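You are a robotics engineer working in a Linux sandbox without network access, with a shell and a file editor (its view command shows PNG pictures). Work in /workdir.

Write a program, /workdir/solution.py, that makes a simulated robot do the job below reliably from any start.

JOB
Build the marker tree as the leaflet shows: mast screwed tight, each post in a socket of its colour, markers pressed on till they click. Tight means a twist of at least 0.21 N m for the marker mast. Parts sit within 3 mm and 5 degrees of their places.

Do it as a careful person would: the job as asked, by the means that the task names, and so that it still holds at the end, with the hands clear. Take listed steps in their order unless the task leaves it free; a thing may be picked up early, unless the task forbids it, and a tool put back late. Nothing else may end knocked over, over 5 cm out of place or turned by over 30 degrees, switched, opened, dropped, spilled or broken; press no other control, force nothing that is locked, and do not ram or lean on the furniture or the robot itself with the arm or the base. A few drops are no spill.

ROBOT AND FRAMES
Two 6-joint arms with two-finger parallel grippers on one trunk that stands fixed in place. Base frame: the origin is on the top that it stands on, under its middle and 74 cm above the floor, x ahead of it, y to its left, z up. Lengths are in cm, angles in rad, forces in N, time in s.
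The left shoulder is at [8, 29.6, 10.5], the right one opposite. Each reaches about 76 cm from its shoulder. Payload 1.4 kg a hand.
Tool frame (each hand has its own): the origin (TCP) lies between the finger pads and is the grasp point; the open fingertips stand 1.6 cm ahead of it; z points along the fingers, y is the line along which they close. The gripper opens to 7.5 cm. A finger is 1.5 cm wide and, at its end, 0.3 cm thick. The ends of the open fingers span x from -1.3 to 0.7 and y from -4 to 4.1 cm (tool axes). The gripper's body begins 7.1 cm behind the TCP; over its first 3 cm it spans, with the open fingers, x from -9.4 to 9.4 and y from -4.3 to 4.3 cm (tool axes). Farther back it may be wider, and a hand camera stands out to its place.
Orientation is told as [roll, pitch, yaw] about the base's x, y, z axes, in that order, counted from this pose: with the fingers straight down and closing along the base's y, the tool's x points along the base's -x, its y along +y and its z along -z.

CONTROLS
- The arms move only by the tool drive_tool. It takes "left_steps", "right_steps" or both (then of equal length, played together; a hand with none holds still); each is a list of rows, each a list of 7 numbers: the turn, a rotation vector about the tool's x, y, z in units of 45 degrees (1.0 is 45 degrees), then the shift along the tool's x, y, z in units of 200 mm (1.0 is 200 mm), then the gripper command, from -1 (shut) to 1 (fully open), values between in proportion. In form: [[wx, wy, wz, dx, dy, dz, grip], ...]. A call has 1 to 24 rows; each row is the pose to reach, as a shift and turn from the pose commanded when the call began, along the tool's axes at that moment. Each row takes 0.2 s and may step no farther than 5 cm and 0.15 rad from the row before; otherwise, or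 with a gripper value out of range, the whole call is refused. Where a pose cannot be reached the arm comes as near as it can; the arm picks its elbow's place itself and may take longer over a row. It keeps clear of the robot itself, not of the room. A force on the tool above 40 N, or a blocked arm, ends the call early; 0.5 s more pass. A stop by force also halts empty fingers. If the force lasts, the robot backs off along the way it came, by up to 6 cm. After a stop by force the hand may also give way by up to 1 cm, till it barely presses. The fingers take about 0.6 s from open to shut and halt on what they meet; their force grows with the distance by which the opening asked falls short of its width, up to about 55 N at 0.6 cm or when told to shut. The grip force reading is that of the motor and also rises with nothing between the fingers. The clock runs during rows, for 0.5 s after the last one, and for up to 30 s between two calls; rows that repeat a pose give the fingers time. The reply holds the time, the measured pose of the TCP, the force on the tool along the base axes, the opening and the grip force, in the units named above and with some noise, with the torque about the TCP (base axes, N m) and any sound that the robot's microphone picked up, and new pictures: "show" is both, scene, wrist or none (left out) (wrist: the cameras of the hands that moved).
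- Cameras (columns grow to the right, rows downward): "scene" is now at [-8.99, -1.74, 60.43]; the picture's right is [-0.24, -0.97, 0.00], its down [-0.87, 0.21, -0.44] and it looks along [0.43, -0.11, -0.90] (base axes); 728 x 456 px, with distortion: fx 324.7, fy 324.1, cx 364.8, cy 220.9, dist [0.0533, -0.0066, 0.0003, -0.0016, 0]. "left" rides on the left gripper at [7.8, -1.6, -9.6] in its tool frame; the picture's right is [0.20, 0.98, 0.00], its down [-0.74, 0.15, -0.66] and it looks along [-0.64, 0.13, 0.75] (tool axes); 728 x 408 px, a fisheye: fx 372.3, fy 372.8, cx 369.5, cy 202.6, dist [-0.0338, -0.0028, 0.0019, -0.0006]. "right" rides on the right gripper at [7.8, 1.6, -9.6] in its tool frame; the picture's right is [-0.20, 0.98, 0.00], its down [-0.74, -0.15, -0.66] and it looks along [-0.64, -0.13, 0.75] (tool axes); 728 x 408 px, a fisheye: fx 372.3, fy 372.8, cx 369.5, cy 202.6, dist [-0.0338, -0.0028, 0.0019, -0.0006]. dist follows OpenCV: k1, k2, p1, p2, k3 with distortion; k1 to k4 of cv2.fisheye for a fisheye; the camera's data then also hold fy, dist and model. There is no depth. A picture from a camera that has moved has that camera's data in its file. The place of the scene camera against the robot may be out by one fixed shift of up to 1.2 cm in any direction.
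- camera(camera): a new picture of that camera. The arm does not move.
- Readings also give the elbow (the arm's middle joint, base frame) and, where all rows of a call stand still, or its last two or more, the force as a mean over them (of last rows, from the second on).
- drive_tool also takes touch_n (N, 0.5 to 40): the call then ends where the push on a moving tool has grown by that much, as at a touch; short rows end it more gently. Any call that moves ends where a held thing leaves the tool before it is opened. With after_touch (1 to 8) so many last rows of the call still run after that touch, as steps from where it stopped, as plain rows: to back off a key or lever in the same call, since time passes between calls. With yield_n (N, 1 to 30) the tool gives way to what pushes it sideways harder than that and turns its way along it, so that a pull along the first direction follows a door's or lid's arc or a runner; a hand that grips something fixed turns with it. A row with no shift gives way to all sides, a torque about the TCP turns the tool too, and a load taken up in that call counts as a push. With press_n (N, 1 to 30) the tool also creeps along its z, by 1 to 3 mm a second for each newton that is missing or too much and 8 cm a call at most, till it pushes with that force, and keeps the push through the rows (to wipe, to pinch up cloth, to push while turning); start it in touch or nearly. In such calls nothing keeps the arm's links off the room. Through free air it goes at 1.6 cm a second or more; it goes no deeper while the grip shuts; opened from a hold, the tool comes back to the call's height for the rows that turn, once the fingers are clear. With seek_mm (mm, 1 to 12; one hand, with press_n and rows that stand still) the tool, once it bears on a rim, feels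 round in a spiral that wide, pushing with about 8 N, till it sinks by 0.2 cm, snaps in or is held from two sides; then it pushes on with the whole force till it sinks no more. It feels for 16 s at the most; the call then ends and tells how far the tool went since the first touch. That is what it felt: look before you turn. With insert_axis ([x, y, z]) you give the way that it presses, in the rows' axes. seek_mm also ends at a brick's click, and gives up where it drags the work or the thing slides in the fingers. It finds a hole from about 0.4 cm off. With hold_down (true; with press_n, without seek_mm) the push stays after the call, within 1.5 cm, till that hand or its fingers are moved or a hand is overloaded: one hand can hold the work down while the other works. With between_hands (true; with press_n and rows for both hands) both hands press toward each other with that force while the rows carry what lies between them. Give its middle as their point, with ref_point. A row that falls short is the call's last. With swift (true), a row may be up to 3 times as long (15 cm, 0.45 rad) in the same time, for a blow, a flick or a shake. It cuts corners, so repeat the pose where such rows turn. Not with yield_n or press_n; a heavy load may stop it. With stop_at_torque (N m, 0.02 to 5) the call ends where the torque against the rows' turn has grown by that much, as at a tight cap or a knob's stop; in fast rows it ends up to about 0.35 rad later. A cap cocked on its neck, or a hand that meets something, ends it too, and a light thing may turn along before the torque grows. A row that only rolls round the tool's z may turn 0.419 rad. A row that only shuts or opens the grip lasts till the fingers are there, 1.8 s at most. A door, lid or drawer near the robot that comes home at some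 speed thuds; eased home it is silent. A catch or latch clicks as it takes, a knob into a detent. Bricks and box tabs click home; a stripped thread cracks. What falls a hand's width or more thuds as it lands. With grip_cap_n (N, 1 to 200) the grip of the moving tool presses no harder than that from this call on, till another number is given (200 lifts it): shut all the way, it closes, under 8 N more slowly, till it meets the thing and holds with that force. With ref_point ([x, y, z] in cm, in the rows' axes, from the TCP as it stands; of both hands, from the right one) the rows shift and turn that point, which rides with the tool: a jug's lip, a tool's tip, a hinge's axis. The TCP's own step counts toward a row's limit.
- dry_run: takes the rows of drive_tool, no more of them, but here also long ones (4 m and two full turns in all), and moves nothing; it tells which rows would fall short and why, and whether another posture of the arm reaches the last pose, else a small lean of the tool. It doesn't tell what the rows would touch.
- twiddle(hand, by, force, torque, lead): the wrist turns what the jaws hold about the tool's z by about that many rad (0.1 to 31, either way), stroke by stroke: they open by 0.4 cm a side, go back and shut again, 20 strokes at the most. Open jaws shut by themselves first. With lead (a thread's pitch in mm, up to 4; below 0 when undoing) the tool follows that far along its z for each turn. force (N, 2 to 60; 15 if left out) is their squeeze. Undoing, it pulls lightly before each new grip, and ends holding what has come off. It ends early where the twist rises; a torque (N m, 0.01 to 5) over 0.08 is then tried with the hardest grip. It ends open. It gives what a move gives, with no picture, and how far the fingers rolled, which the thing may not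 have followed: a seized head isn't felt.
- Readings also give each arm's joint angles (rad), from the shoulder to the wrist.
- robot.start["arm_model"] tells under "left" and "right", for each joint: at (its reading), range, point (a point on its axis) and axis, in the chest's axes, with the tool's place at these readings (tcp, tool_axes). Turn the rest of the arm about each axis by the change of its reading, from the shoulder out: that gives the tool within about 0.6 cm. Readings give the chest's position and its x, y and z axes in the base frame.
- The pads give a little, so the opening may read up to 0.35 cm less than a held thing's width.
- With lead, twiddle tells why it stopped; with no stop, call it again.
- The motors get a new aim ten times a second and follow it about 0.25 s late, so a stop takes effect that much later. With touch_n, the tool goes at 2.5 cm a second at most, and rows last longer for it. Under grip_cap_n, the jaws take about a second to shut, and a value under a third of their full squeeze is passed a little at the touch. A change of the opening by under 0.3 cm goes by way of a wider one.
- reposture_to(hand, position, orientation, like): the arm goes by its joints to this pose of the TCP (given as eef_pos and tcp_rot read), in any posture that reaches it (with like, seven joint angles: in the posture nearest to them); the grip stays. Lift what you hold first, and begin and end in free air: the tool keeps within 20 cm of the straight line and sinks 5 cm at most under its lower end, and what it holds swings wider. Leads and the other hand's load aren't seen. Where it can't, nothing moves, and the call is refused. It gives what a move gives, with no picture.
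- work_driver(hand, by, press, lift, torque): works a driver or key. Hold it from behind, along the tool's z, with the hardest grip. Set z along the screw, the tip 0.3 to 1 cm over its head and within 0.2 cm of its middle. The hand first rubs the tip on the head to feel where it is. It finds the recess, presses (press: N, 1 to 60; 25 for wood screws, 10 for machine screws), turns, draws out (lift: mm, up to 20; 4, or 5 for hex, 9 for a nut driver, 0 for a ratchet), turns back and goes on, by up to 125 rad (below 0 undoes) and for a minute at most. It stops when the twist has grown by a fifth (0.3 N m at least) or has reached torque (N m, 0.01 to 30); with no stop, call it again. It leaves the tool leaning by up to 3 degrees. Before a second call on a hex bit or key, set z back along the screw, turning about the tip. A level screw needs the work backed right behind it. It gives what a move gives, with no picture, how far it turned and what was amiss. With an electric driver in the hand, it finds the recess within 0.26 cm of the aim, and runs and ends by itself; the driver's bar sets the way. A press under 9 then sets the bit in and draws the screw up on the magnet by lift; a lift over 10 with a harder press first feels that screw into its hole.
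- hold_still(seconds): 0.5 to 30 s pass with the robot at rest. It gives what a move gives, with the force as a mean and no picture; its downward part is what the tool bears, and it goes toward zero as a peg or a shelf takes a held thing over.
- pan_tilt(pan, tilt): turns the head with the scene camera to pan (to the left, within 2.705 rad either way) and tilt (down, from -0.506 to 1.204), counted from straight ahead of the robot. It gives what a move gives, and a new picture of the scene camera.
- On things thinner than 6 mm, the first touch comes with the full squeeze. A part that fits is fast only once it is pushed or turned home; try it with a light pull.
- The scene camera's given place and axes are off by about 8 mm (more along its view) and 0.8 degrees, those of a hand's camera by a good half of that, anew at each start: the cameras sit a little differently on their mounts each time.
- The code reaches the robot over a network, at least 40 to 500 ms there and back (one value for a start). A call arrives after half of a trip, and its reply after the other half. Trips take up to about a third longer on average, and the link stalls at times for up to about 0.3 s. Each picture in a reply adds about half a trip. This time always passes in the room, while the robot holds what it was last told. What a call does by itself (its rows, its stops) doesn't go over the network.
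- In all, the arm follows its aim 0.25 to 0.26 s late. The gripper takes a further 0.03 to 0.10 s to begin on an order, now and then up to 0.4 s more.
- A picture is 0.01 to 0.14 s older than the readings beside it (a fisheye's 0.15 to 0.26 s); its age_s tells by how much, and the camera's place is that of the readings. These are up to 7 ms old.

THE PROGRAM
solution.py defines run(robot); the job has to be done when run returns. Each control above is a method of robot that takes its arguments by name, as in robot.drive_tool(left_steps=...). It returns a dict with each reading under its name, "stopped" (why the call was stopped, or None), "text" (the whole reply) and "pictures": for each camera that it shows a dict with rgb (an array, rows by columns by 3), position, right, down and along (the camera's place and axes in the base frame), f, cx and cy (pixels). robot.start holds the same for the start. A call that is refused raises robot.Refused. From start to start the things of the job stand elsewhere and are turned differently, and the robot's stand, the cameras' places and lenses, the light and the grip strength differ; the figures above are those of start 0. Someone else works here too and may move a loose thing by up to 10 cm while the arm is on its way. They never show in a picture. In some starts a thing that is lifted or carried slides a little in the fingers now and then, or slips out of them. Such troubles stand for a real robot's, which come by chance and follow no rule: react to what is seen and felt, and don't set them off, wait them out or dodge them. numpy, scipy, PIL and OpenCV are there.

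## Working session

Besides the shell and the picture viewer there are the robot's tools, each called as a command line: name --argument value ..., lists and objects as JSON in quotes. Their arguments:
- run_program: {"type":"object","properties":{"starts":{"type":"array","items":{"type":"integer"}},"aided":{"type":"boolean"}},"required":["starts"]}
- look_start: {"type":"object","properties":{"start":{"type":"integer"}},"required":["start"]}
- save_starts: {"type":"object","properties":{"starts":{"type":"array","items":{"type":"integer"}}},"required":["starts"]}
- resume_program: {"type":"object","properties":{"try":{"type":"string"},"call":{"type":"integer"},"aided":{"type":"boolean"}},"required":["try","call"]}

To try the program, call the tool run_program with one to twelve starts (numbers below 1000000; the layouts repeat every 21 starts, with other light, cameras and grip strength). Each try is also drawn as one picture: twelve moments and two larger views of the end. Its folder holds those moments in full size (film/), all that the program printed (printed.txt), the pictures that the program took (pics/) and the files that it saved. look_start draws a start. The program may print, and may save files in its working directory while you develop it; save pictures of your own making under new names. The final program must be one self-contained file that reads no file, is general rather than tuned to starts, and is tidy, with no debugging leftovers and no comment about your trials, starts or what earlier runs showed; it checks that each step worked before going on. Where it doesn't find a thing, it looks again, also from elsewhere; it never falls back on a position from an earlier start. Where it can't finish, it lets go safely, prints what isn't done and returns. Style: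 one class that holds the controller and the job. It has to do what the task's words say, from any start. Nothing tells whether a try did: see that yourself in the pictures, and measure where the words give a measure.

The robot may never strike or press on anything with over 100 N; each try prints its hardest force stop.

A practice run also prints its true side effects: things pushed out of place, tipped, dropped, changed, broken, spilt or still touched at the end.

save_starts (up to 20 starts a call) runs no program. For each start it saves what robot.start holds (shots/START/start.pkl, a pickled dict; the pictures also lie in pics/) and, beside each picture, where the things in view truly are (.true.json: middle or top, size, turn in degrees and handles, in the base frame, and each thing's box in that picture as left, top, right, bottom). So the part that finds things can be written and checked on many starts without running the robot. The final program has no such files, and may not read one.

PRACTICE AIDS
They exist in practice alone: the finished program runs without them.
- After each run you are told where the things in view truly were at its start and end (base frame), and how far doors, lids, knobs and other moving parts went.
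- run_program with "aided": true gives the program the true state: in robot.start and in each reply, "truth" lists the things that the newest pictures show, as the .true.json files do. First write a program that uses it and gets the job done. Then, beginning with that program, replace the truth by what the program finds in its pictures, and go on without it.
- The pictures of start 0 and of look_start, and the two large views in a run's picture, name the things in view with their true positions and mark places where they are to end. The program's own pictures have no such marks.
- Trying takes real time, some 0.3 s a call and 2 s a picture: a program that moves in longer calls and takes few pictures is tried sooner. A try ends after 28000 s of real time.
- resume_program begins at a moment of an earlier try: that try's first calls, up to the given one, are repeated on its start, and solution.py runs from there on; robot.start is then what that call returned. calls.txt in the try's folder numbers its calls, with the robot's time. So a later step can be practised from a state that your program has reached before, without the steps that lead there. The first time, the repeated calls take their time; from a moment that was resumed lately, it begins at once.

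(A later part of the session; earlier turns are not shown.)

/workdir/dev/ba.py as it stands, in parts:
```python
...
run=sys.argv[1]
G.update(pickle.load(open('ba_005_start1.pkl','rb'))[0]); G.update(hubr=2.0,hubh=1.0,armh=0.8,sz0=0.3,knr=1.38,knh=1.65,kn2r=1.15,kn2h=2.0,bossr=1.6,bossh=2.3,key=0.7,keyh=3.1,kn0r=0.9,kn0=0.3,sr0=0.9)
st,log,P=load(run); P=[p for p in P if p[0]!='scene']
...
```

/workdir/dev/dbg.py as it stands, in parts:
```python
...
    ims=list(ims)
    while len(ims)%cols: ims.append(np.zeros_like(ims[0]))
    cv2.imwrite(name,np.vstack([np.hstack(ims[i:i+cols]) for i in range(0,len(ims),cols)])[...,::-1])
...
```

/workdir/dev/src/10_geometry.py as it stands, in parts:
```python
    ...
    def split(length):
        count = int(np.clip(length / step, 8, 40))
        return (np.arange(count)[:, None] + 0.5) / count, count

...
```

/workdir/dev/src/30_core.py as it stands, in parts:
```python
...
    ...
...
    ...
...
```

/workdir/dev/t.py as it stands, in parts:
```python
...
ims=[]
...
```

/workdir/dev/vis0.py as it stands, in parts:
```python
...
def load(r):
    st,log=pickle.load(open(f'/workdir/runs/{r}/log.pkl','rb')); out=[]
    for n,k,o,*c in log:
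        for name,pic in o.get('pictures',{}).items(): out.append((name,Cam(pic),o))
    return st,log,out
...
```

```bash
def spider_shape():
    solids = [cylinder("black", 2.1, 0, 1.12), box("gap", -0.69, 0.69, -0.69, 0.69, 1.12, 1.125)]
    for colour, angle, socket in zip(COLOURS, ARM_ANGLES, SOCKETS):
        solids += [box("black", 1.9, norm(socket) - 0.5, -0.58, 0.58, 0, 0.8, spin(angle)),
                   cylinder("black", 0.92, 0, 0.37, *socket), cylinder(colour, 0.926, 0.37, 1.8, *socket),
                   cylinder("hole", 0.39, 1.8, 1.805, *socket)]
    return shape(*solids)


def pin_solids(length):
    shoulder = length - PIN_LENGTH
    return cylinder("steel", 0.48, shoulder - 0.19, shoulder), cylinder("steel", 0.2, shoulder, length - 0.1)


def post_shape(colour):
    length = POST_LENGTH[colour]
    return shape(cylinder("plug", 0.33, 0, 1.42), cylinder(colour, 0.614, 1.42, 3.69),
                 cylinder("black", 0.305, 3.69, length - PIN_LENGTH - 0.19), *pin_solids(length))


SHAPES = {
    "base": shape(box("steel", -3.46, 3.46, -3.46, 3.46, 0, 0.78), cylinder("steel", 1.6, 0.78, 2.3),
                  box("steel", -0.65, 0.65, -0.65, 0.65, 2.3, 3.1), cylinder("steel", 0.38, 3.1, 5.13),
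                  *[cylinder("black", 0.31, 0.78, 0.8, x, y) for x in (-2.6, 2.6) for y in (-2.6, 2.6)]),
    "rack": shape(box("wood", -13.83, 13.94, -7.67, 1.67, 0, 0.585),
                  *[cylinder("wood", 0.99, 0.585, 2.04, x) for x, _ in CUPS],
                  *[cylinder("plug", 0.15, 0.585, 1.2, x, -6) for x, _ in CUPS]),
    "block": shape(box("wood", -5, 5, -2, 2, 0, 0.585)),
    "leaflet": shape(prism("white", (-21, 21, -9.65, 9.65, 0), (-21, 21, -0.1, 0.1, 26.5))),
    "spider": spider_shape(),
    "collar": shape(cylinder("white", 1.495, 0, 0.87), cylinder("hole", 0.43, 0.87, 0.875),
                    cylinder("hole", 0.43, -0.005, 0)),
    "mast": shape(cylinder("green", 1.02, 0, 0.47), cylinder("green", 1.375, 0.47, 1.64),
                  cylinder("green", 0.755, 1.64, 2.39), cylinder("black", 0.356, 2.39, 9.8), *pin_solids(10.7)),
    **{colour + " post": post_shape(colour) for colour in POST_LENGTH},
    "small marker": shape(ball("grey", 0.954, (0, 0, 1.075)), cylinder("black", 0.567, 0, 0.4)),
    "large marker": shape(ball("grey", 1.397, (0, 0, 1.556)), cylinder("black", 0.6, 0, 0.4)),
}

# ---------------------------------------------------------------- the robot's own shape

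FINGER_TIP = 1.55
FINGER_SECTIONS = np.array([  # z, from x, to x, inner y, outer y beyond half the opening
    (1.46, -0.53, 0.64, 0.0, 0.28), (-1.21, -2.89, 0.64, 0.07, 0.757), (-5.5, -6.15, 0.67, 0.34, 2.52)])
COLUMN = shape(cylinder("robot", 5.0, 0, 1.5), cylinder("robot", 3.0, 0, 52), ball("robot", 9, (-4, 0, 60)))
FOOT = shape(box("robot", -3.6, 3.6, -10.2, 10.2, 0, 0.6), cylinder("robot", 4.2, 0, 6))


def finger_shape(width):
    solids = []
    for side in (-1, 1):
        cuts = [(x0, x1, *sorted(side * (width / 2 + np.array(ys))), z) for z, x0, x1, *ys in FINGER_SECTIONS]
        solids += [prism("black", cuts[1], cuts[0]), prism("black", cuts[2], cuts[1])]
    reach = max(width / 2 + 2.7, 4.3)
    return shape(*solids, box("robot", -9.4, 0.7, -reach, reach, -9, -5.6))


def finger_beads(width):
    rows = [chain((-0.53, width / 2 + 0.14, FINGER_TIP - 0.02, 0.02), (0.64, width / 2 + 0.14, FINGER_TIP - 0.02, 0.02), 2)]
    for z in (1.25, 0.65, 0, -0.7, -1.5, -2.5, -3.6, -4.9):
        x0, x1, inner, outer = (np.interp(-z, -FINGER_SECTIONS[:, 0], c) for c in FINGER_SECTIONS[:, 1:].T)
        y, radius = (width + inner + outer) / 2, (outer - inner) / 2 + 0.06
        rows.append(chain((x0 + radius, y, z, radius), (x1 - radius, y, z, radius), 3 if z > 0.3 else 5))
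    return np.vstack(rows + [row * [1, -1, 1, 1] for row in rows])


def hand_beads(side, width):
    """The gripper's body and camera, in the tool's axes."""
    reach = max(width / 2 + 2.7, 4.3) - 1.5
    rail = [chain((x, -reach, -7.4, 1.8), (x, reach, -7.4, 1.8), 5) for x in (-0.9, -4.4, -7.9)]
    return np.vstack(rail + [chain((-4.4, 0, -10, 3.4), (-4.4, 0, -16.6, 3.6), 4),
                             chain((0, 0, -10.5, 1.5), (5.5, 1.1 * side, -11, 1.5), 4),
                             [(8.6, 1.8 * side, -10.5, 2.4)]])


LINK_BEADS = {  # by link, in its own axes
    0: np.array([(1, 0, -1, 6.2)]),
    1: np.vstack([chain((0, 0, 5, 4.3), (0, 0, 22, 4.3), 5), [(0, 0, 26.4, 5.2)]]),
    2: np.vstack([chain((-4, 0, 3, 5), (-6, 0, 20, 3.8), 6), [(-6, 0, 24.5, 4.3)]]),
    3: np.array([(0, 0, 4, 3.8), (-4.5, 0, 7.4, 3.6), (-4.5, 0, 3, 3.2)]),
}

# ---------------------------------------------------------------- pictures

MATERIALS = {  # colours once the table is balanced to its own; None for what has no sure colour
    "table": (80, 115, 145), "red": (175, 35, 35), "yellow": (205, 170, 25), "blue": (35, 75, 165),
    "green": (40, 125, 50), "black": (45, 46, 48), "wood": (175, 140, 85), "steel": (140, 140, 138),
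    "grey": (135, 135, 135), "white": (205, 203, 195), "hole": (15, 15, 15), "gap": None, "plug": None,
    "robot": None}
MATERIAL_INDEX = {name: index for index, name in enumerate(MATERIALS)}


def contrast(first, second):
    """Colour direction of an edge between two materials, with little weight on their shading."""
    if MATERIALS[first] is None or MATERIALS[second] is None:
        return np.zeros(3)
    change = np.subtract(MATERIALS[second], MATERIALS[first], dtype=float)
    hue = change - change.mean()
    if norm(hue) > 25:
        change = hue + change.mean() * (0 if {first, second} & {"steel", "grey"} else 0.35)
    return unit(change) * (norm(change) > 25)


CONTRAST = np.array([[contrast(first, second) for second in MATERIALS] for first in MATERIALS])


def project(lens, points):
    """Pixels of points in the camera's axes."""
    k = lens.dist
    if lens.fisheye:
        out = norm(points[..., :2]) + 1e-12
        angle = np.arctan2(out, points[..., 2])
        flat = points[..., :2] * (angle * np.polyval([k[3], k[2], k[1], k[0], 1], angle ** 2) / out)[..., None]
    else:
        x, y = np.moveaxis(points[..., :2] / np.maximum(points[..., 2:], 0.3 * norm(points)[..., None]), -1, 0)
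        r2 = x * x + y * y
        gain = np.polyval([k[4], k[1], k[0], 1], r2)
        flat = np.stack([x * gain + 2 * k[2] * x * y + k[3] * (r2 + 2 * x * x),
                         y * gain + 2 * k[3] * x * y + k[2] * (r2 + 2 * y * y)], -1)
    return flat * lens.focal + lens.centre


def unproject(lens, pixels):
    """Unit rays of pixels in the camera's axes."""
    flat = ((np.asarray(pixels, float) - lens.centre) / lens.focal).reshape(-1, 1, 2)
    undistort = cv2.fisheye.undistortPoints if lens.fisheye else cv2.undistortPoints
    flat = undistort(flat, np.eye(3), lens.dist).reshape(-1, 2)
    return unit(np.c_[flat, np.ones(len(flat))])


def in_picture(lens, points, border=6):
    pixels = project(lens, points)
    inside = np.all((pixels > border) & (pixels < lens.size - 1 - border), -1)
    return inside & (unit(points)[..., 2] > 0.5)


def pixel_values(image, pixels):
    """Values at the nearest pixels."""
    height, width = image.shape[:2]
    column, row = np.moveaxis(np.clip(pixels + 0.5, 0, [width - 1, height - 1]).astype(int), -1, 0)
    return image.reshape(height * width, *image.shape[2:])[row * width + column]


def balanced(rgb):
    """The picture with its colours scaled so that the table has its usual one."""
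    pixels = rgb.reshape(-1, 3)[::7].astype(np.float32)
    red, green, blue = pixels.T
    table = pixels[(blue > 1.25 * red) & (green > 1.1 * red) & (blue > 1.08 * green) & (blue > 50)]
    gain = MATERIALS["table"] / np.median(table, 0) if len(table) > 500 else np.ones(3)
    return rgb * gain.astype(np.float32)


def nearest_edges(image, pixels, normals, contrasts, reach):
    """Offset along each normal to the best edge of the expected contrast, and its strength from 0 to 1."""
    offsets = np.arange(-reach - 1.5, reach + 1.51, 0.5)
    line = pixels[:, None] + offsets[:, None] * normals[:, None]
    along = normals[:, None, ::-1] * [-0.7, 0.7]
    colours = sum(cv2.remap(image, (line + side * along).astype(np.float32), None, cv2.INTER_CUBIC,
                            borderMode=cv2.BORDER_REPLICATE) for side in (-1, 0, 1)) / 3
    profile = np.einsum("noc,nc->no", colours, contrasts)
    rise = profile[:, 4:] - profile[:, :-4]
    before, here, after, offsets = rise[:, :-2], rise[:, 1:-1], rise[:, 2:], offsets[3:-3]
    score = np.where((here >= before) & (here > after), here, 0) * np.exp(-(offsets / (reach + 0.7)) ** 2)
    best = np.arange(len(score)), score.argmax(1)
    bend = np.minimum(before[best] - 2 * here[best] + after[best], -1e-6)
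    found = (score[best] > 0) & (here[best] > 7)
    offset = offsets[best[1]] + 0.25 * (before[best] - after[best]) / bend
    return np.where(found, offset, 0), np.where(found, np.minimum(here[best] / 25, 1), 0)


E
cat > 30_core.py <<'E'
class TreeBuilder:
    """The controller and the job."""

    def __init__(self, robot):
        self.robot = robot
        self.random = np.random.default_rng(0)
        self.cov = np.zeros((0, 0))
        self.bodies = []
        self.sounds = ""
        self.floor = 0.0
        self.wall = None
        self.stand = self.add_body("column", COLUMN, spread=[0.6, 0.6, 0.6, 0, 0, 0])
        self.head = self.add_body("head", parent=self.stand)
        self.cameras = {"scene": self.add_body("scene", parent=self.head, spread=[0.6, 0.6, 1.0] + [0.015] * 3)}
        self.hands = [self.add_hand("left", -1), self.add_hand("right", 1)]
        self.base, self.rack, self.leaflet, self.block, self.spider, self.collar, self.mast, self.large = (
            self.add_part(kind) for kind in
            ("base", "rack", "leaflet", "block", "spider", "collar", "mast", "large marker"))
        self.posts = [self.add_part(colour + " post") for colour in COLOURS]
        self.markers = [self.add_part("small marker") for _ in COLOURS]
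        self.parts = [self.spider, self.collar, self.mast, *self.posts, *self.markers, self.large]
        self.read(robot.start)

    # ------------------------------------------------------------ the estimate

    def add_body(self, name, form=None, parent=None, pose=np.eye(4), spread=np.zeros(6)):
        """A frame in the filter, with a pose in its parent and an error in its own axes."""
        first = len(self.cov)
        self.cov = block_diag(self.cov, np.diag(np.square(spread)))
        body = Record(number=len(self.bodies), name=name, shape=form, parent=parent, pose=pose, errors=None,
                      slot=slice(first, len(self.cov)), known=True)
        self.bodies.append(body)
        return body

    def add_part(self, kind):
        part = self.add_body(kind, SHAPES[kind])
        part.known = part.done = False
        return part

    def add_hand(self, name, side):
        start, home = self.robot.start, frame((6, -30 * side, 0))
        foot = self.add_body("foot", FOOT, pose=home, spread=[1, 1, 0.4, 0.015, 0.015, 0])
        spread = np.r_[0.02, 0.015, 0.015, 0.045, 0.04, 0.04, [0.005] * 4, self.passing_error()]
        hand = self.add_body(name, parent=foot, spread=spread)
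        hand.side, hand.home, hand.held, hand.opening = side, home, None, 7.5
        hand.errors, hand.slack = np.r_[np.zeros(6), SAG, np.zeros(6)], np.zeros(6)
        hand.q = hand.command = solve_arm(side, self.read_tool(start, name))
        hand.fingers = self.add_body("fingers", parent=hand)
        mount = inverse(self.read_tool(start, name)) @ self.given_pose(start["pictures"][name])
        hand.camera = self.cameras[name] = self.add_body(name, None, hand, mount, [0.45] * 3 + [0.008] * 3)
        return hand

    @staticmethod
    def passing_error():
        """Joint errors that change from one posture to the next."""
        return np.array([0.0012, 0.0007, 0.0007, 0.0012, 0.0012, 0.0012])

    @staticmethod
    def read_tool(reply, name):
        turn = Rotation.from_euler("xyz", reply[name + "_tcp_rot"]).as_rotvec()
        return frame(reply[name + "_eef_pos"], turn) @ DOWN

    @staticmethod
    def given_pose(picture):
        axes = np.array([picture["right"], picture["down"], picture["along"]]).T
        return frame(picture["position"], Rotation.from_matrix(axes).as_rotvec())

    def true_joints(self, hand, q):
        return q + error_terms(q) @ hand.errors + hand.slack

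    def foot_shift(self, hand):
        return hand.parent.pose @ inverse(hand.home)

    def tool_at(self, hand, q):
        """Where the tool truly is at these joint readings."""
        return self.foot_shift(hand) @ links(hand.side, self.true_joints(hand, q))[-1]

    def joints_for(self, hand, tool):
        """The joint readings at which the tool truly has this pose."""
        q = solve_arm(hand.side, inverse(self.foot_shift(hand)) @ tool)
        return 2 * q - self.true_joints(hand, q - hand.errors[:6]) - hand.errors[:6]

    def world(self, body):
        return np.eye(4) if body is None else self.world(body.parent) @ body.pose

    def motion(self, body):
        """How the body moves, as a twist about the origin, with each number in the filter."""
        if body is None:
            return np.zeros((6, len(self.cov)))
        motion = self.motion(body.parent)
        if body.errors is None:
            motion[:, body.slot] = adjoint(self.world(body))
        else:
            twists = joint_twists(body.side, self.true_joints(body, body.q))
            motion[:, body.slot] = adjoint(self.foot_shift(body)) @ twists @ error_terms(body.q)
        return motion

    def relative(self, reference, body):
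        """The body's pose in the reference, and how it moves in its own axes with the filter's numbers."""
        pose = self.world(body)
        motion = adjoint(inverse(pose)) @ (self.motion(body) - self.motion(reference))
        return inverse(self.world(reference)) @ pose, motion

    def update_hand(self, hand):
        hand.pose = inverse(hand.home) @ links(hand.side, self.true_joints(hand, hand.q))[-1]

    def nudge(self, step):
        """Moves the whole estimate by a step in the filter's numbers."""
        rigid = [body for body in self.bodies if body.errors is None]
        steps = np.array([step[body.slot] for body in rigid])
        for body, change in zip(rigid, frame(steps[:, :3], steps[:, 3:])):
            body.pose = body.pose @ change
        for hand in self.hands:
            hand.errors = hand.errors + step[hand.slot]
            self.update_hand(hand)

    def snapshot(self):
        return self.cov.copy(), [(b.parent, b.pose, b.errors, b.known) for b in self.bodies]

    def restore(self, snapshot):
        self.cov = snapshot[0].copy()
        for body, state in zip(self.bodies, snapshot[1]):
            body.parent, body.pose, body.errors, body.known = state

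    def loosen(self, body, spread, axes=None):
        """Adds doubt to a body's pose, given in the axes of a world pose or else in its own."""
        carry = np.eye(6) if axes is None else adjoint(inverse(self.world(body)) @ axes)
        self.cov[body.slot, body.slot] += carry @ np.diag(np.square(spread)) @ carry.T

    def put(self, body, parent, pose, spread, axes=None):
        """Replaces all that was known of a body's pose."""
        body.parent, body.pose, body.known = parent, pose, True
        self.cov[body.slot] = self.cov[:, body.slot] = 0
        self.loosen(body, spread, axes)

    def attach(self, body, parent):
        """Lets a body ride on another parent from now on."""
        body.pose, motion = self.relative(parent, body)
        body.parent = parent
        self.cov[body.slot] = motion @ self.cov
        self.cov[:, body.slot] = self.cov @ motion.T

    def impose(self, body, reference, pose, spread):
        """Tells the filter a body's pose in a reference; an infinite spread leaves that axis open."""
        now, motion = self.relative(reference, body)
        told = np.isfinite(spread)
        motion, miss = motion[told], twist(inverse(now) @ pose)[told]
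        gain = self.cov @ motion.T @ inverse(motion @ self.cov @ motion.T + np.diag(np.square(spread)[told]))
        self.nudge(gain @ miss)
        self.cov -= gain @ motion @ self.cov
        self.cov = (self.cov + self.cov.T) / 2

    # ------------------------------------------------------------ talking to the robot

    def call(self, control, **arguments):
        reply = getattr(self.robot, control)(**arguments)
        if "left_eef_pos" in reply:
            self.read(reply)
        return reply

    def read(self, reply):
        self.sounds += reply.get("text", "").lower()
        for hand in self.hands:
            q = solve_arm(hand.side, self.read_tool(reply, hand.name))
            hand.slack = np.clip(hand.slack - (q - hand.q), -BACKLASH, BACKLASH)
            travel = abs(q - hand.q).max()
            kept = np.exp(-travel / 0.5) * (0.85 if travel > 0.002 else 1)
            passing = slice(hand.slot.stop - 6, hand.slot.stop)
            self.cov[passing] *= kept
            self.cov[:, passing] *= kept
            self.cov[passing, passing] += (1 - kept ** 2) * np.diag(self.passing_error() ** 2)
            hand.errors = hand.errors * np.r_[np.ones(10), np.full(6, kept)]
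            hand.q, hand.width = q, reply[hand.name + "_gripper_width"]
            hand.force = np.array(reply[hand.name + "_force"])
            hand.torque = np.array(reply[hand.name + "_torque"])
            hand.fingers.shape = finger_shape(max(hand.width, 0))
            self.update_hand(hand)

    def view_of(self, name, picture):
        if name == "scene":
            self.head.pose = self.given_pose(picture)
        image = balanced(picture["rgb"])
        smooth = cv2.GaussianBlur(image, (0, 0), 1.5)
        slopes = np.dstack([cv2.Sobel(smooth, cv2.CV_32F, 1, 0), cv2.Sobel(smooth, cv2.CV_32F, 0, 1)]) / 8
        camera = self.cameras[name]
        camera.lens = Record(focal=np.array([picture["f"], picture["fy"]]), size=np.array(image.shape[1::-1]),
                             centre=np.array([picture["cx"], picture["cy"]]), dist=np.array(picture["dist"], float),
                             fisheye=picture["model"] == "fisheye")
        return Record(camera=camera, lens=camera.lens, image=image, slopes=slopes, scores={})

    def picture(self, name):
        return self.view_of(name, self.call("camera", camera=name)["pictures"][name])

    # ------------------------------------------------------------ fitting outlines

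    def arm_beads(self, hand, q, width):
        """World beads (x, y, z, radius) of the links, the hand and the fingers at joint readings."""
        poses = links(hand.side, self.true_joints(hand, q))
        groups = [(poses[link], beads) for link, beads in LINK_BEADS.items()]
        groups += [(poses[-1], hand_beads(hand.side, width)), (poses[-1], finger_beads(width))]
        return [self.moved_beads(self.foot_shift(hand) @ pose, beads) for pose, beads in groups]

    @staticmethod
    def moved_beads(pose, beads):
        centres = apply(pose, beads[:, :3])
        return np.concatenate([centres, np.broadcast_to(beads[:, 3:], centres.shape[:-1] + (1,))], -1)

    def cast(self, camera, rays):
        """Depth, material and body number of what rays in the camera's axes should meet; else the table."""
        pose = self.world(camera)
        eye, rays = pose[:3, 3], rays @ pose[:3, :3].T
        depth, material, owner = np.full(len(rays), np.inf), np.zeros(len(rays), int), np.full(len(rays), -1)
        for hand in self.hands:
            groups = self.arm_beads(hand, hand.q, hand.width)[:3 if hand.camera is camera else 5]
            beads = np.vstack(groups)
            along = rays @ (beads[:, :3] - eye).T
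            hit = (along > 0) & (norm(beads[:, :3] - eye) ** 2 - along ** 2 < beads[:, 3] ** 2)
            depth = np.minimum(depth, np.where(hit, along - beads[:, 3], np.inf).min(1))
        material[np.isfinite(depth)] = MATERIAL_INDEX["robot"]
        for body in self.bodies:
            if body.shape is None or not body.known:
                continue
            back = inverse(self.world(body))
            start = apply(back, eye)[0]
            sight, turned = body.shape.centre - start, rays @ back[:3, :3].T
            near = np.flatnonzero(sight @ sight - (turned @ sight) ** 2 < body.shape.radius ** 2)
            for solid in body.shape.solids if len(near) else ():
                reach = first_hit(solid, start, turned[near])
                closer = reach < depth[near]
                hit = near[closer]
                depth[hit], material[hit], owner[hit] = reach[closer], MATERIAL_INDEX[solid.material], body.number
        return depth, material, owner

    def edges(self, view, body):
        """The pieces of a body's outline that the picture should show clearly, or None if too few."""
        pose, motion = self.relative(view.camera, body)
        lens, centre = view.lens, apply(pose, body.shape.centre)[0]
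        if centre[2] < -body.shape.radius:
            return None
        eye, step = inverse(pose)[:3, 3], 4 * norm(centre) / lens.focal[0]
        local, pieces = np.hstack([outline(solid, eye, step) for solid in body.shape.solids])
        points, pieces = apply(pose, local), pieces @ pose[:3, :3].T
        across = np.cross(unit(points), unit(pieces))
        keep = in_picture(lens, points) & (norm(across) > 0.2)
        if keep.sum() < 10:
            return None
        local, points, pieces, across = local[keep], points[keep], pieces[keep], unit(across[keep])
        aside = np.array([-1.5, -0.15, 0.15, 1.5])[:, None, None] * across / lens.focal[0]
        depth, material, owner = (a.reshape(4, -1) for a in self.cast(view.camera, unit(unit(points) + aside).reshape(-1, 3)))
        contrasts = CONTRAST[material[0], material[3]]
        keep = ((material[0] == material[1]) & (material[2] == material[3]) & contrasts.any(1)
                & (depth[1:3].min(0) > norm(points) - 0.4) & (owner[1:3] == body.number).any(0))
        if keep.sum() < 10:
            return None
        local, points, pieces, across = local[keep], points[keep], pieces[keep], across[keep]
        pixels = project(lens, points)
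        flow = np.stack([project(lens, points + 1e-3 * axis) - pixels for axis in pose[:3, :3].T], -1) / 1e-3
        along = project(lens, points + pieces) - pixels
        normals = unit(along[:, ::-1] * [-1, 1])
        normals *= np.sign(np.sum((project(lens, points + 0.01 * across) - pixels) * normals, 1))[:, None]
        mine = owner[:, keep] == body.number
        return Record(pixels=pixels, normals=normals, contrasts=contrasts[keep], motion=motion, range=norm(centre),
                      share=np.minimum(norm(along) / 4, 1), outward=mine[1].astype(float) - mine[2],
                      flow=np.concatenate([flow, np.cross(local[:, None], flow)], -1))

    def rough_fit(self, view, edges, modes):
        """Tries many poses within the doubt; gives the best one as weights of the modes."""
        some = self.random.permutation(len(edges.pixels))[:100]
        flow = edges.flow[some] @ edges.motion @ modes
        across = np.einsum("na,nak->nk", edges.normals[some], flow)
        variances, axes = np.linalg.eigh(across.T @ across / len(some))
        wide = variances > 0.6 ** 2
        if not wide.any():
            return np.zeros(modes.shape[1])
        count = int(min(3 * np.prod(1 + 1.5 * np.sqrt(variances[wide])), 40000))
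        trials = unit(self.random.normal(size=(count, wide.sum())))
        trials = 3.5 * trials * self.random.random((count, 1)) ** (1 / wide.sum()) @ axes[:, wide].T
        expected = (edges.normals[some, :, None] * edges.contrasts[some, None]).reshape(-1, 6).astype(np.float32)

        def merit(weights):
            pixels = edges.pixels[some] + (weights @ flow.reshape(-1, flow.shape[-1]).T).reshape(len(weights), -1, 2)
            rise = np.einsum("tnc,nc->tn", pixel_values(view.slopes, pixels), expected)
            return np.clip(rise, -4, 8).mean(1) - 0.04 * norm(weights) ** 2

        for jitter in (2.0, 1.0, 0.0):
            merits = np.concatenate([merit(part) for part in np.array_split(trials, 1 + len(trials) // 3000)])
            best = trials[np.argsort(-merits)[:10]]
            noise = self.random.normal(size=(20, *best.shape[:1], wide.sum())) * np.minimum(jitter / np.sqrt(variances[wide]), 0.5)
            trials = np.vstack([best, *(best + noise @ axes[:, wide].T)])
        return best[0]

    def fit(self, view, body, least=0.55):
        """Fits a body to the picture. Gives the share of its outline that was found, or None if it is
        out of view. The estimate changes only if that share is high enough."""
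        edges = self.edges(view, body)
        if edges is None:
            return None
        before = self.snapshot()
        variances, axes = np.linalg.eigh(edges.motion @ self.cov @ edges.motion.T)
        real = variances > 1e-10
        modes = self.cov @ edges.motion.T @ axes[:, real] / np.sqrt(variances[real])
        count = modes.shape[1]
        weights = np.r_[self.rough_fit(view, edges, modes), np.zeros(7)]
        self.nudge(modes @ weights[:count])
        for reach in (4, 2):
            edges = self.edges(view, body)
            if edges is None:
                self.restore(before)
                return None
            offsets, strength = nearest_edges(view.image, edges.pixels, edges.normals, edges.contrasts, reach)
            slope = np.einsum("na,nak->nk", edges.normals, edges.flow)
            model_error = np.r_[np.full(3, 0.01 + 0.0005 * edges.range), np.full(3, 0.002)]
            rows = np.c_[slope @ edges.motion @ modes, slope * model_error, 0.3 * edges.outward]
            start = weights[:count].copy()
            target = offsets + rows[:, :count] @ start
            for scale in reach * np.array([0.8, 0.5, 0.35, 0.3, 0.3]):
                trust = edges.share * strength / (1 + ((target - rows @ weights) / scale) ** 2) ** 2 / 0.8 ** 2
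                information = rows.T @ (rows * trust[:, None]) + np.eye(count + 7)
                weights = np.linalg.solve(information, rows.T @ (trust * target))
            self.nudge(modes @ (weights[:count] - start))
        score = np.average((abs(target - rows @ weights) < 1) & (strength > 0), weights=edges.share)
        view.scores[body.number] = score
        if score < least or norm(weights[:count]) > 5.5:
            self.restore(before)
            return min(score, least - 0.01)
        self.cov -= modes @ (np.eye(count) - inverse(information)[:count, :count]) @ modes.T
        self.cov = (self.cov + self.cov.T) / 2
        return score

E
cd ..; cat > mk.sh <<'E'
#!/bin/bash
cd /workdir/dev; cat src/*.py > tree.py
E
chmod +x mk.sh; ./mk.sh
cat > dbg.py <<'E'
import sys,pickle,time; sys.path.insert(0,'/workdir/dev')
from tree import *
np.set_printoptions(precision=3,suppress=True,linewidth=170)
def sheet(ims,cols,name='/workdir/dev/a.png'):
    ims=list(ims)
    while len(ims)%cols: ims.append(np.zeros_like(ims[0]))
    cv2.imwrite(name,np.vstack([np.hstack(ims[i:i+cols]) for i in range(0,len(ims),cols)])[...,::-1])
def draw(b,view,f=1,beads=False,roi=None,bodies=None):
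    im=cv2.resize(view.image.clip(0,255).astype(np.uint8),None,fx=f,fy=f,interpolation=cv2.INTER_CUBIC)
    for body in (bodies if bodies is not None else b.bodies):
        if body.shape is not None and body.known:
            e=b.edges(view,body)
            if e is not None:
                for u in e.pixels: cv2.circle(im,tuple(int(x) for x in ((u+.5)*f-.5)*16),10,(255,0,255),-1,cv2.LINE_AA,4)
    if beads:
        back=inverse(b.world(view.camera))
        for h in b.hands:
            if h.camera is view.camera: continue
            B=np.vstack(b.arm_beads(h,h.q,h.width))
            for body in (b.stand,h.parent): B=np.vstack([B,b.moved_beads(b.world(body),body.shape.beads)]) if body is b.stand else B
            for x in B:
                c=apply(back,x[:3])[0]
                if c[2]>x[3]:
                    P=outline(ball('robot',x[3],c),np.zeros(3),0.01)[0]
                    if (unit(P)[:,2]>.35).all(): cv2.polylines(im,[(project(view.lens,P)*f).astype(np.int32)],True,(255,255,0),1,cv2.LINE_AA)
    return im if roi is None else im[int(roi[1]*f):int(roi[3]*f),int(roi[0]*f):int(roi[2]*f)]
def sd(b,ref,body):
    T,J=b.relative(ref,body); return np.sqrt(np.diag(J@b.cov@J.T))
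E
cat > t.py <<'E'
from dbg import *
st,log=pickle.load(open('../runs/005_start22/log.pkl','rb'))
b=TreeBuilder(Record(start=st)); rng=np.random.default_rng(1)
def setp(body,x,y,yaw=None,z=0,s=0.4):
    b.put(body,None,frame((x+rng.normal()*s,y+rng.normal()*s,z),(0,0,0 if yaw is None else yaw+rng.normal()*.02)),[s,s,0.005,0,0,0 if yaw is None else .03])
setp(b.base,26.8,-7.46,0); setp(b.rack,29,-32.95,-np.pi/2); setp(b.spider,31.52,12.95,.16); setp(b.leaflet,58.9,-19.9,-1.666); setp(b.block,26.15,25,0)
for body,(x,y) in zip([b.collar,b.mast,b.large]+b.markers,[(17.9,8.2),(36.5,-10.3),(48.9,22.8),(20.3,-16.5),(36.3,-30.9),(33.6,-26.5),(39.5,-37.3),(24.3,-14.1),(16.9,-32.5)]): setp(body,x,y)
for p,c in zip(b.posts,CUPS): b.put(p,b.rack,frame((*c,.7)),[.03,.03,.01,.01,.01,0])
order=[b.spider,b.rack,b.base,b.mast,b.collar,b.large]+b.posts+b.markers
def see(name,pic):
    v=b.view_of(name,pic); t=time.time(); out=[]
    for body in ([h.fingers for h in b.hands if h.name==name])+order:
        s=b.fit(v,body); out.append('  -' if s is None else f'{int(s*99):3d}')
    print(name[0],''.join(out),f'{time.time()-t:.2f}'); return v
ims=[]
for n in ('scene','left','right'):
    v=see(n,st['pictures'][n])
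    if n=='scene': ims.append(draw(b,v,2,True))
i=0
for n,k,o,*c in log:
    if 'left_eef_pos' in o: b.read(o)
    for name,pic in o.get('pictures',{}).items():
        i+=1
        if i%4==0: v=see(name,pic)
for h in b.hands: print(twist(h.parent.pose),np.degrees(h.errors[:10]),twist(h.camera.pose)[:3],sd(b,h,h.camera))
for body in order: print(body.name,twist(b.world(body))[[0,1,2,5]],sd(b,b.base,body)[:2],end=';')
sheet(ims,1)
E
rm -f a.png; OMP_NUM_THREADS=1 python t.py
```

```text
s   - 99 99 96  - 99 95 91 96 86  -  - 99  6 99 92 93  - 0.30
l  95 99  -  -  -  -  -  -  -  -  -  -  -  -  -  -  -  -  - 0.14
r  94  -  -  - 94  -  -  -  -  -  -  - 99  - 99  - 99  -  - 0.21
r  93 98 99 91 93 62  - 92 92 96 90 90  - 99 99 99 99 88  - 0.50
r  91  - 96  - 97  -  - 90 93 92 91  - 91  - 99 99 99  -  - 0.32
r  89 97 99 82 89 65 89 92  -  -  -  -  -  -  -  -  - 99  - 0.30
r  89 98  - 97 96 63 97 93  -  -  -  -  -  -  -  -  -  -  - 0.26
r  94 97 97 91 97  - 99 88 93 96  -  -  - 99 99 99  - 82  - 0.41
r  91 98 99 69 87 59 94  -  -  -  -  -  - 99  -  -  - 93  - 0.29
r  92 97 47 90 95 61 92 92 95  -  -  -  -  -  -  -  - 99  - 0.32
r  89 98 99 98 96  - 93 92  -  -  -  -  -  -  -  -  -  -  - 0.26
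r  96 97 99 86 99 99 82  -  -  -  -  -  - 99  -  -  - 93 99 0.33
r  95 98  - 98 99 65 93  -  -  -  -  -  - 99  -  -  - 99  - 0.27
r  94 97  - 99 97 62 97  -  -  -  -  -  -  -  -  -  -  -  - 0.23
l  89 98 99 98  - 71  - 86 95 94 88 93  -  - 85 93 86 99  - 0.41
l  95 97  -  - 94  - 93  -  -  -  -  -  -  -  -  -  -  -  - 0.19
l  96  - 96 79 99 66  - 99  -  -  -  -  - 84  -  - 78 88  - 0.30
l  94 95 99 89 99 71  - 84 95 90  -  -  -  - 79 87 79 99  - 0.40
l  96  - 97 79 99  -  - 83 90 90 74  -  - 84  -  -  - 93 86 0.35
l  96  - 99 81 99  -  - 84 88 88  -  -  - 79  -  -  - 93  - 0.32
l  95 98  -  -  - 77  -  -  -  -  -  -  -  -  -  -  -  -  - 0.18
l  94 97  - 90  - 63 67  -  -  -  -  -  -  -  -  -  -  -  - 0.28
l  94 95  - 78 95  -  -  -  -  -  -  -  -  -  -  -  -  -  - 0.21
l  80 97 98 88 89 43  - 82  -  -  -  -  - 86  -  -  - 63 99 0.41
l  96 97  - 95  - 66 93  -  -  -  -  -  -  -  -  -  -  -  - 0.30
[ 7.771 30.531 -0.235 -0.001 -0.014 -0.   ] [-0.089  0.561  0.478  3.356 -1.442  2.19   0.358 -0.007  1.176  0.408] [  7.935  -1.545 -10.335] [0.019 0.01  0.01  0.001 0.001 0.001]
[  5.45  -29.442  -0.107   0.001  -0.019   0.   ] [ 0.359  0.274  0.564 -1.848  2.185 -1.36   0.346  0.04   0.697  0.534] [ 7.788  1.134 -9.408] [0.017 0.009 0.009 0.001 0.001 0.001]
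spider [31.491 12.975  0.003  0.156] [0.031 0.018];rack [ 28.768 -32.925   0.002  -1.575] [0.018 0.041];base [26.68  -7.415 -0.001 -0.004] [0. 0.];mast [ 36.364 -10.297   0.      0.   ] [0.013 0.018];collar [17.835  8.297 -0.002  0.   ] [0.027 0.022];large marker [48.919 22.796 -0.001  0.   ] [0.055 0.045];red post [ 28.822 -20.67    0.697  -1.575] [0.02  0.027];blue post [ 28.805 -25.582   0.699  -1.575] [0.022 0.032];yellow post [ 28.778 -30.483   0.7    -1.575] [0.024 0.04 ];red post [ 28.751 -35.377   0.7    -1.575] [0.027 0.049];blue post [ 28.735 -40.281   0.702  -1.575] [0.03  0.058];yellow post [ 28.709 -45.184   0.702  -1.575] [0.031 0.065];small marker [ 20.169 -16.433  -0.001   0.   ] [0.023 0.024];small marker [ 36.06  -30.907  -0.      0.   ] [0.043 0.029];small marker [ 33.396 -26.472  -0.      0.   ] [0.038 0.028];small marker [ 39.264 -37.246   0.      0.   ] [0.053 0.035];small marker [ 24.156 -14.022  -0.      0.   ] [0.018 0.017];small marker [ 16.688 -32.421  -0.      0.   ] [0.06  0.089];
```

View /workdir/dev/a.png

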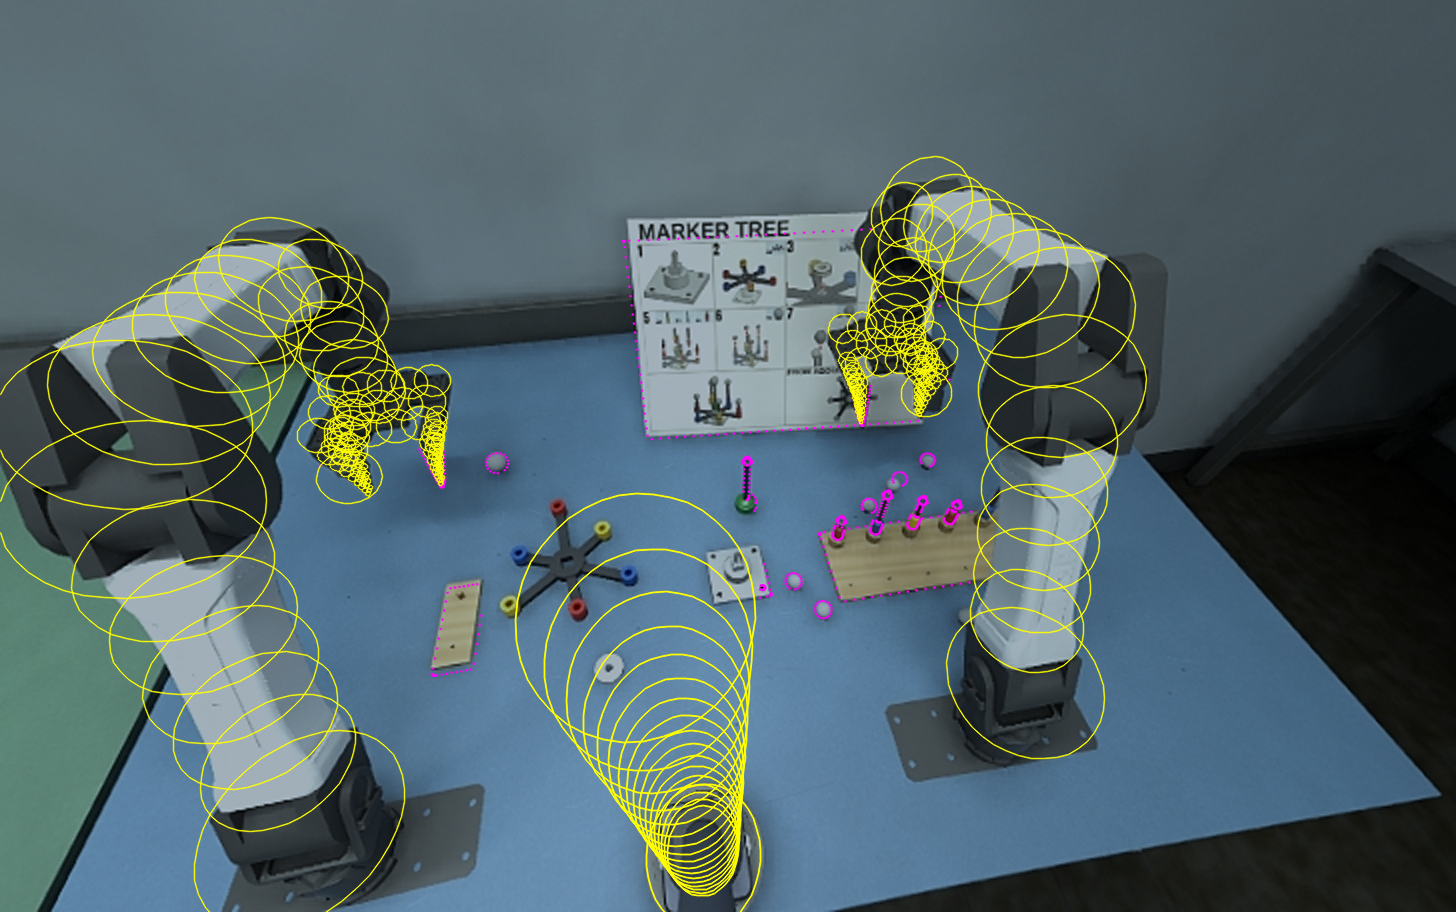

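```bash
cd /workdir/dev; ls ../runs/007_start1 ../runs/007_start1/film; cat > t2.py <<'E'
exec(open('t.py').read().split("ims=[]\nfor n in")[0].replace('005_start22','005_start1'))
import io,contextlib
with contextlib.redirect_stdout(io.StringIO()):
  for n in ('scene','left','right'): v=see(n,st['pictures'][n])
  i=0; ims=[]; col=[]
  for n,k,o,*c in log:
    if 'left_eef_pos' in o: b.read(o)
    for name,pic in o.get('pictures',{}).items():
        i+=1
        if i%6==0: v=see(name,pic)
pickle.dump(b,open('b1.pkl','wb'))
st,log=pickle.load(open('../runs/006_start1/log.pkl','rb')); i=0
for n,k,o,*c in log:
    if 'left_eef_pos' in o: b.read(o)
    for name,pic in o.get('pictures',{}).items():
        if i in (12,14,16,18,20,21): v=b.view_of(name,pic); ims.append(draw(b,v,1,True,bodies=[]))
        i+=1
sheet(ims,2)
E
rm -f a.png; OMP_NUM_THREADS=1 python t2.py
```

```text
../runs/007_start1:
calls.txt
film
film.png
log.pkl
pics
printed.txt
solution.py

../runs/007_start1/film:
00_0s.png
01_17s.png
02_37s.png
03_54s.png
04_73s.png
05_92s.png
06_129s.png
07_162s.png
08_193s.png
09_232s.png
10_282s.png
11_321s.png
```

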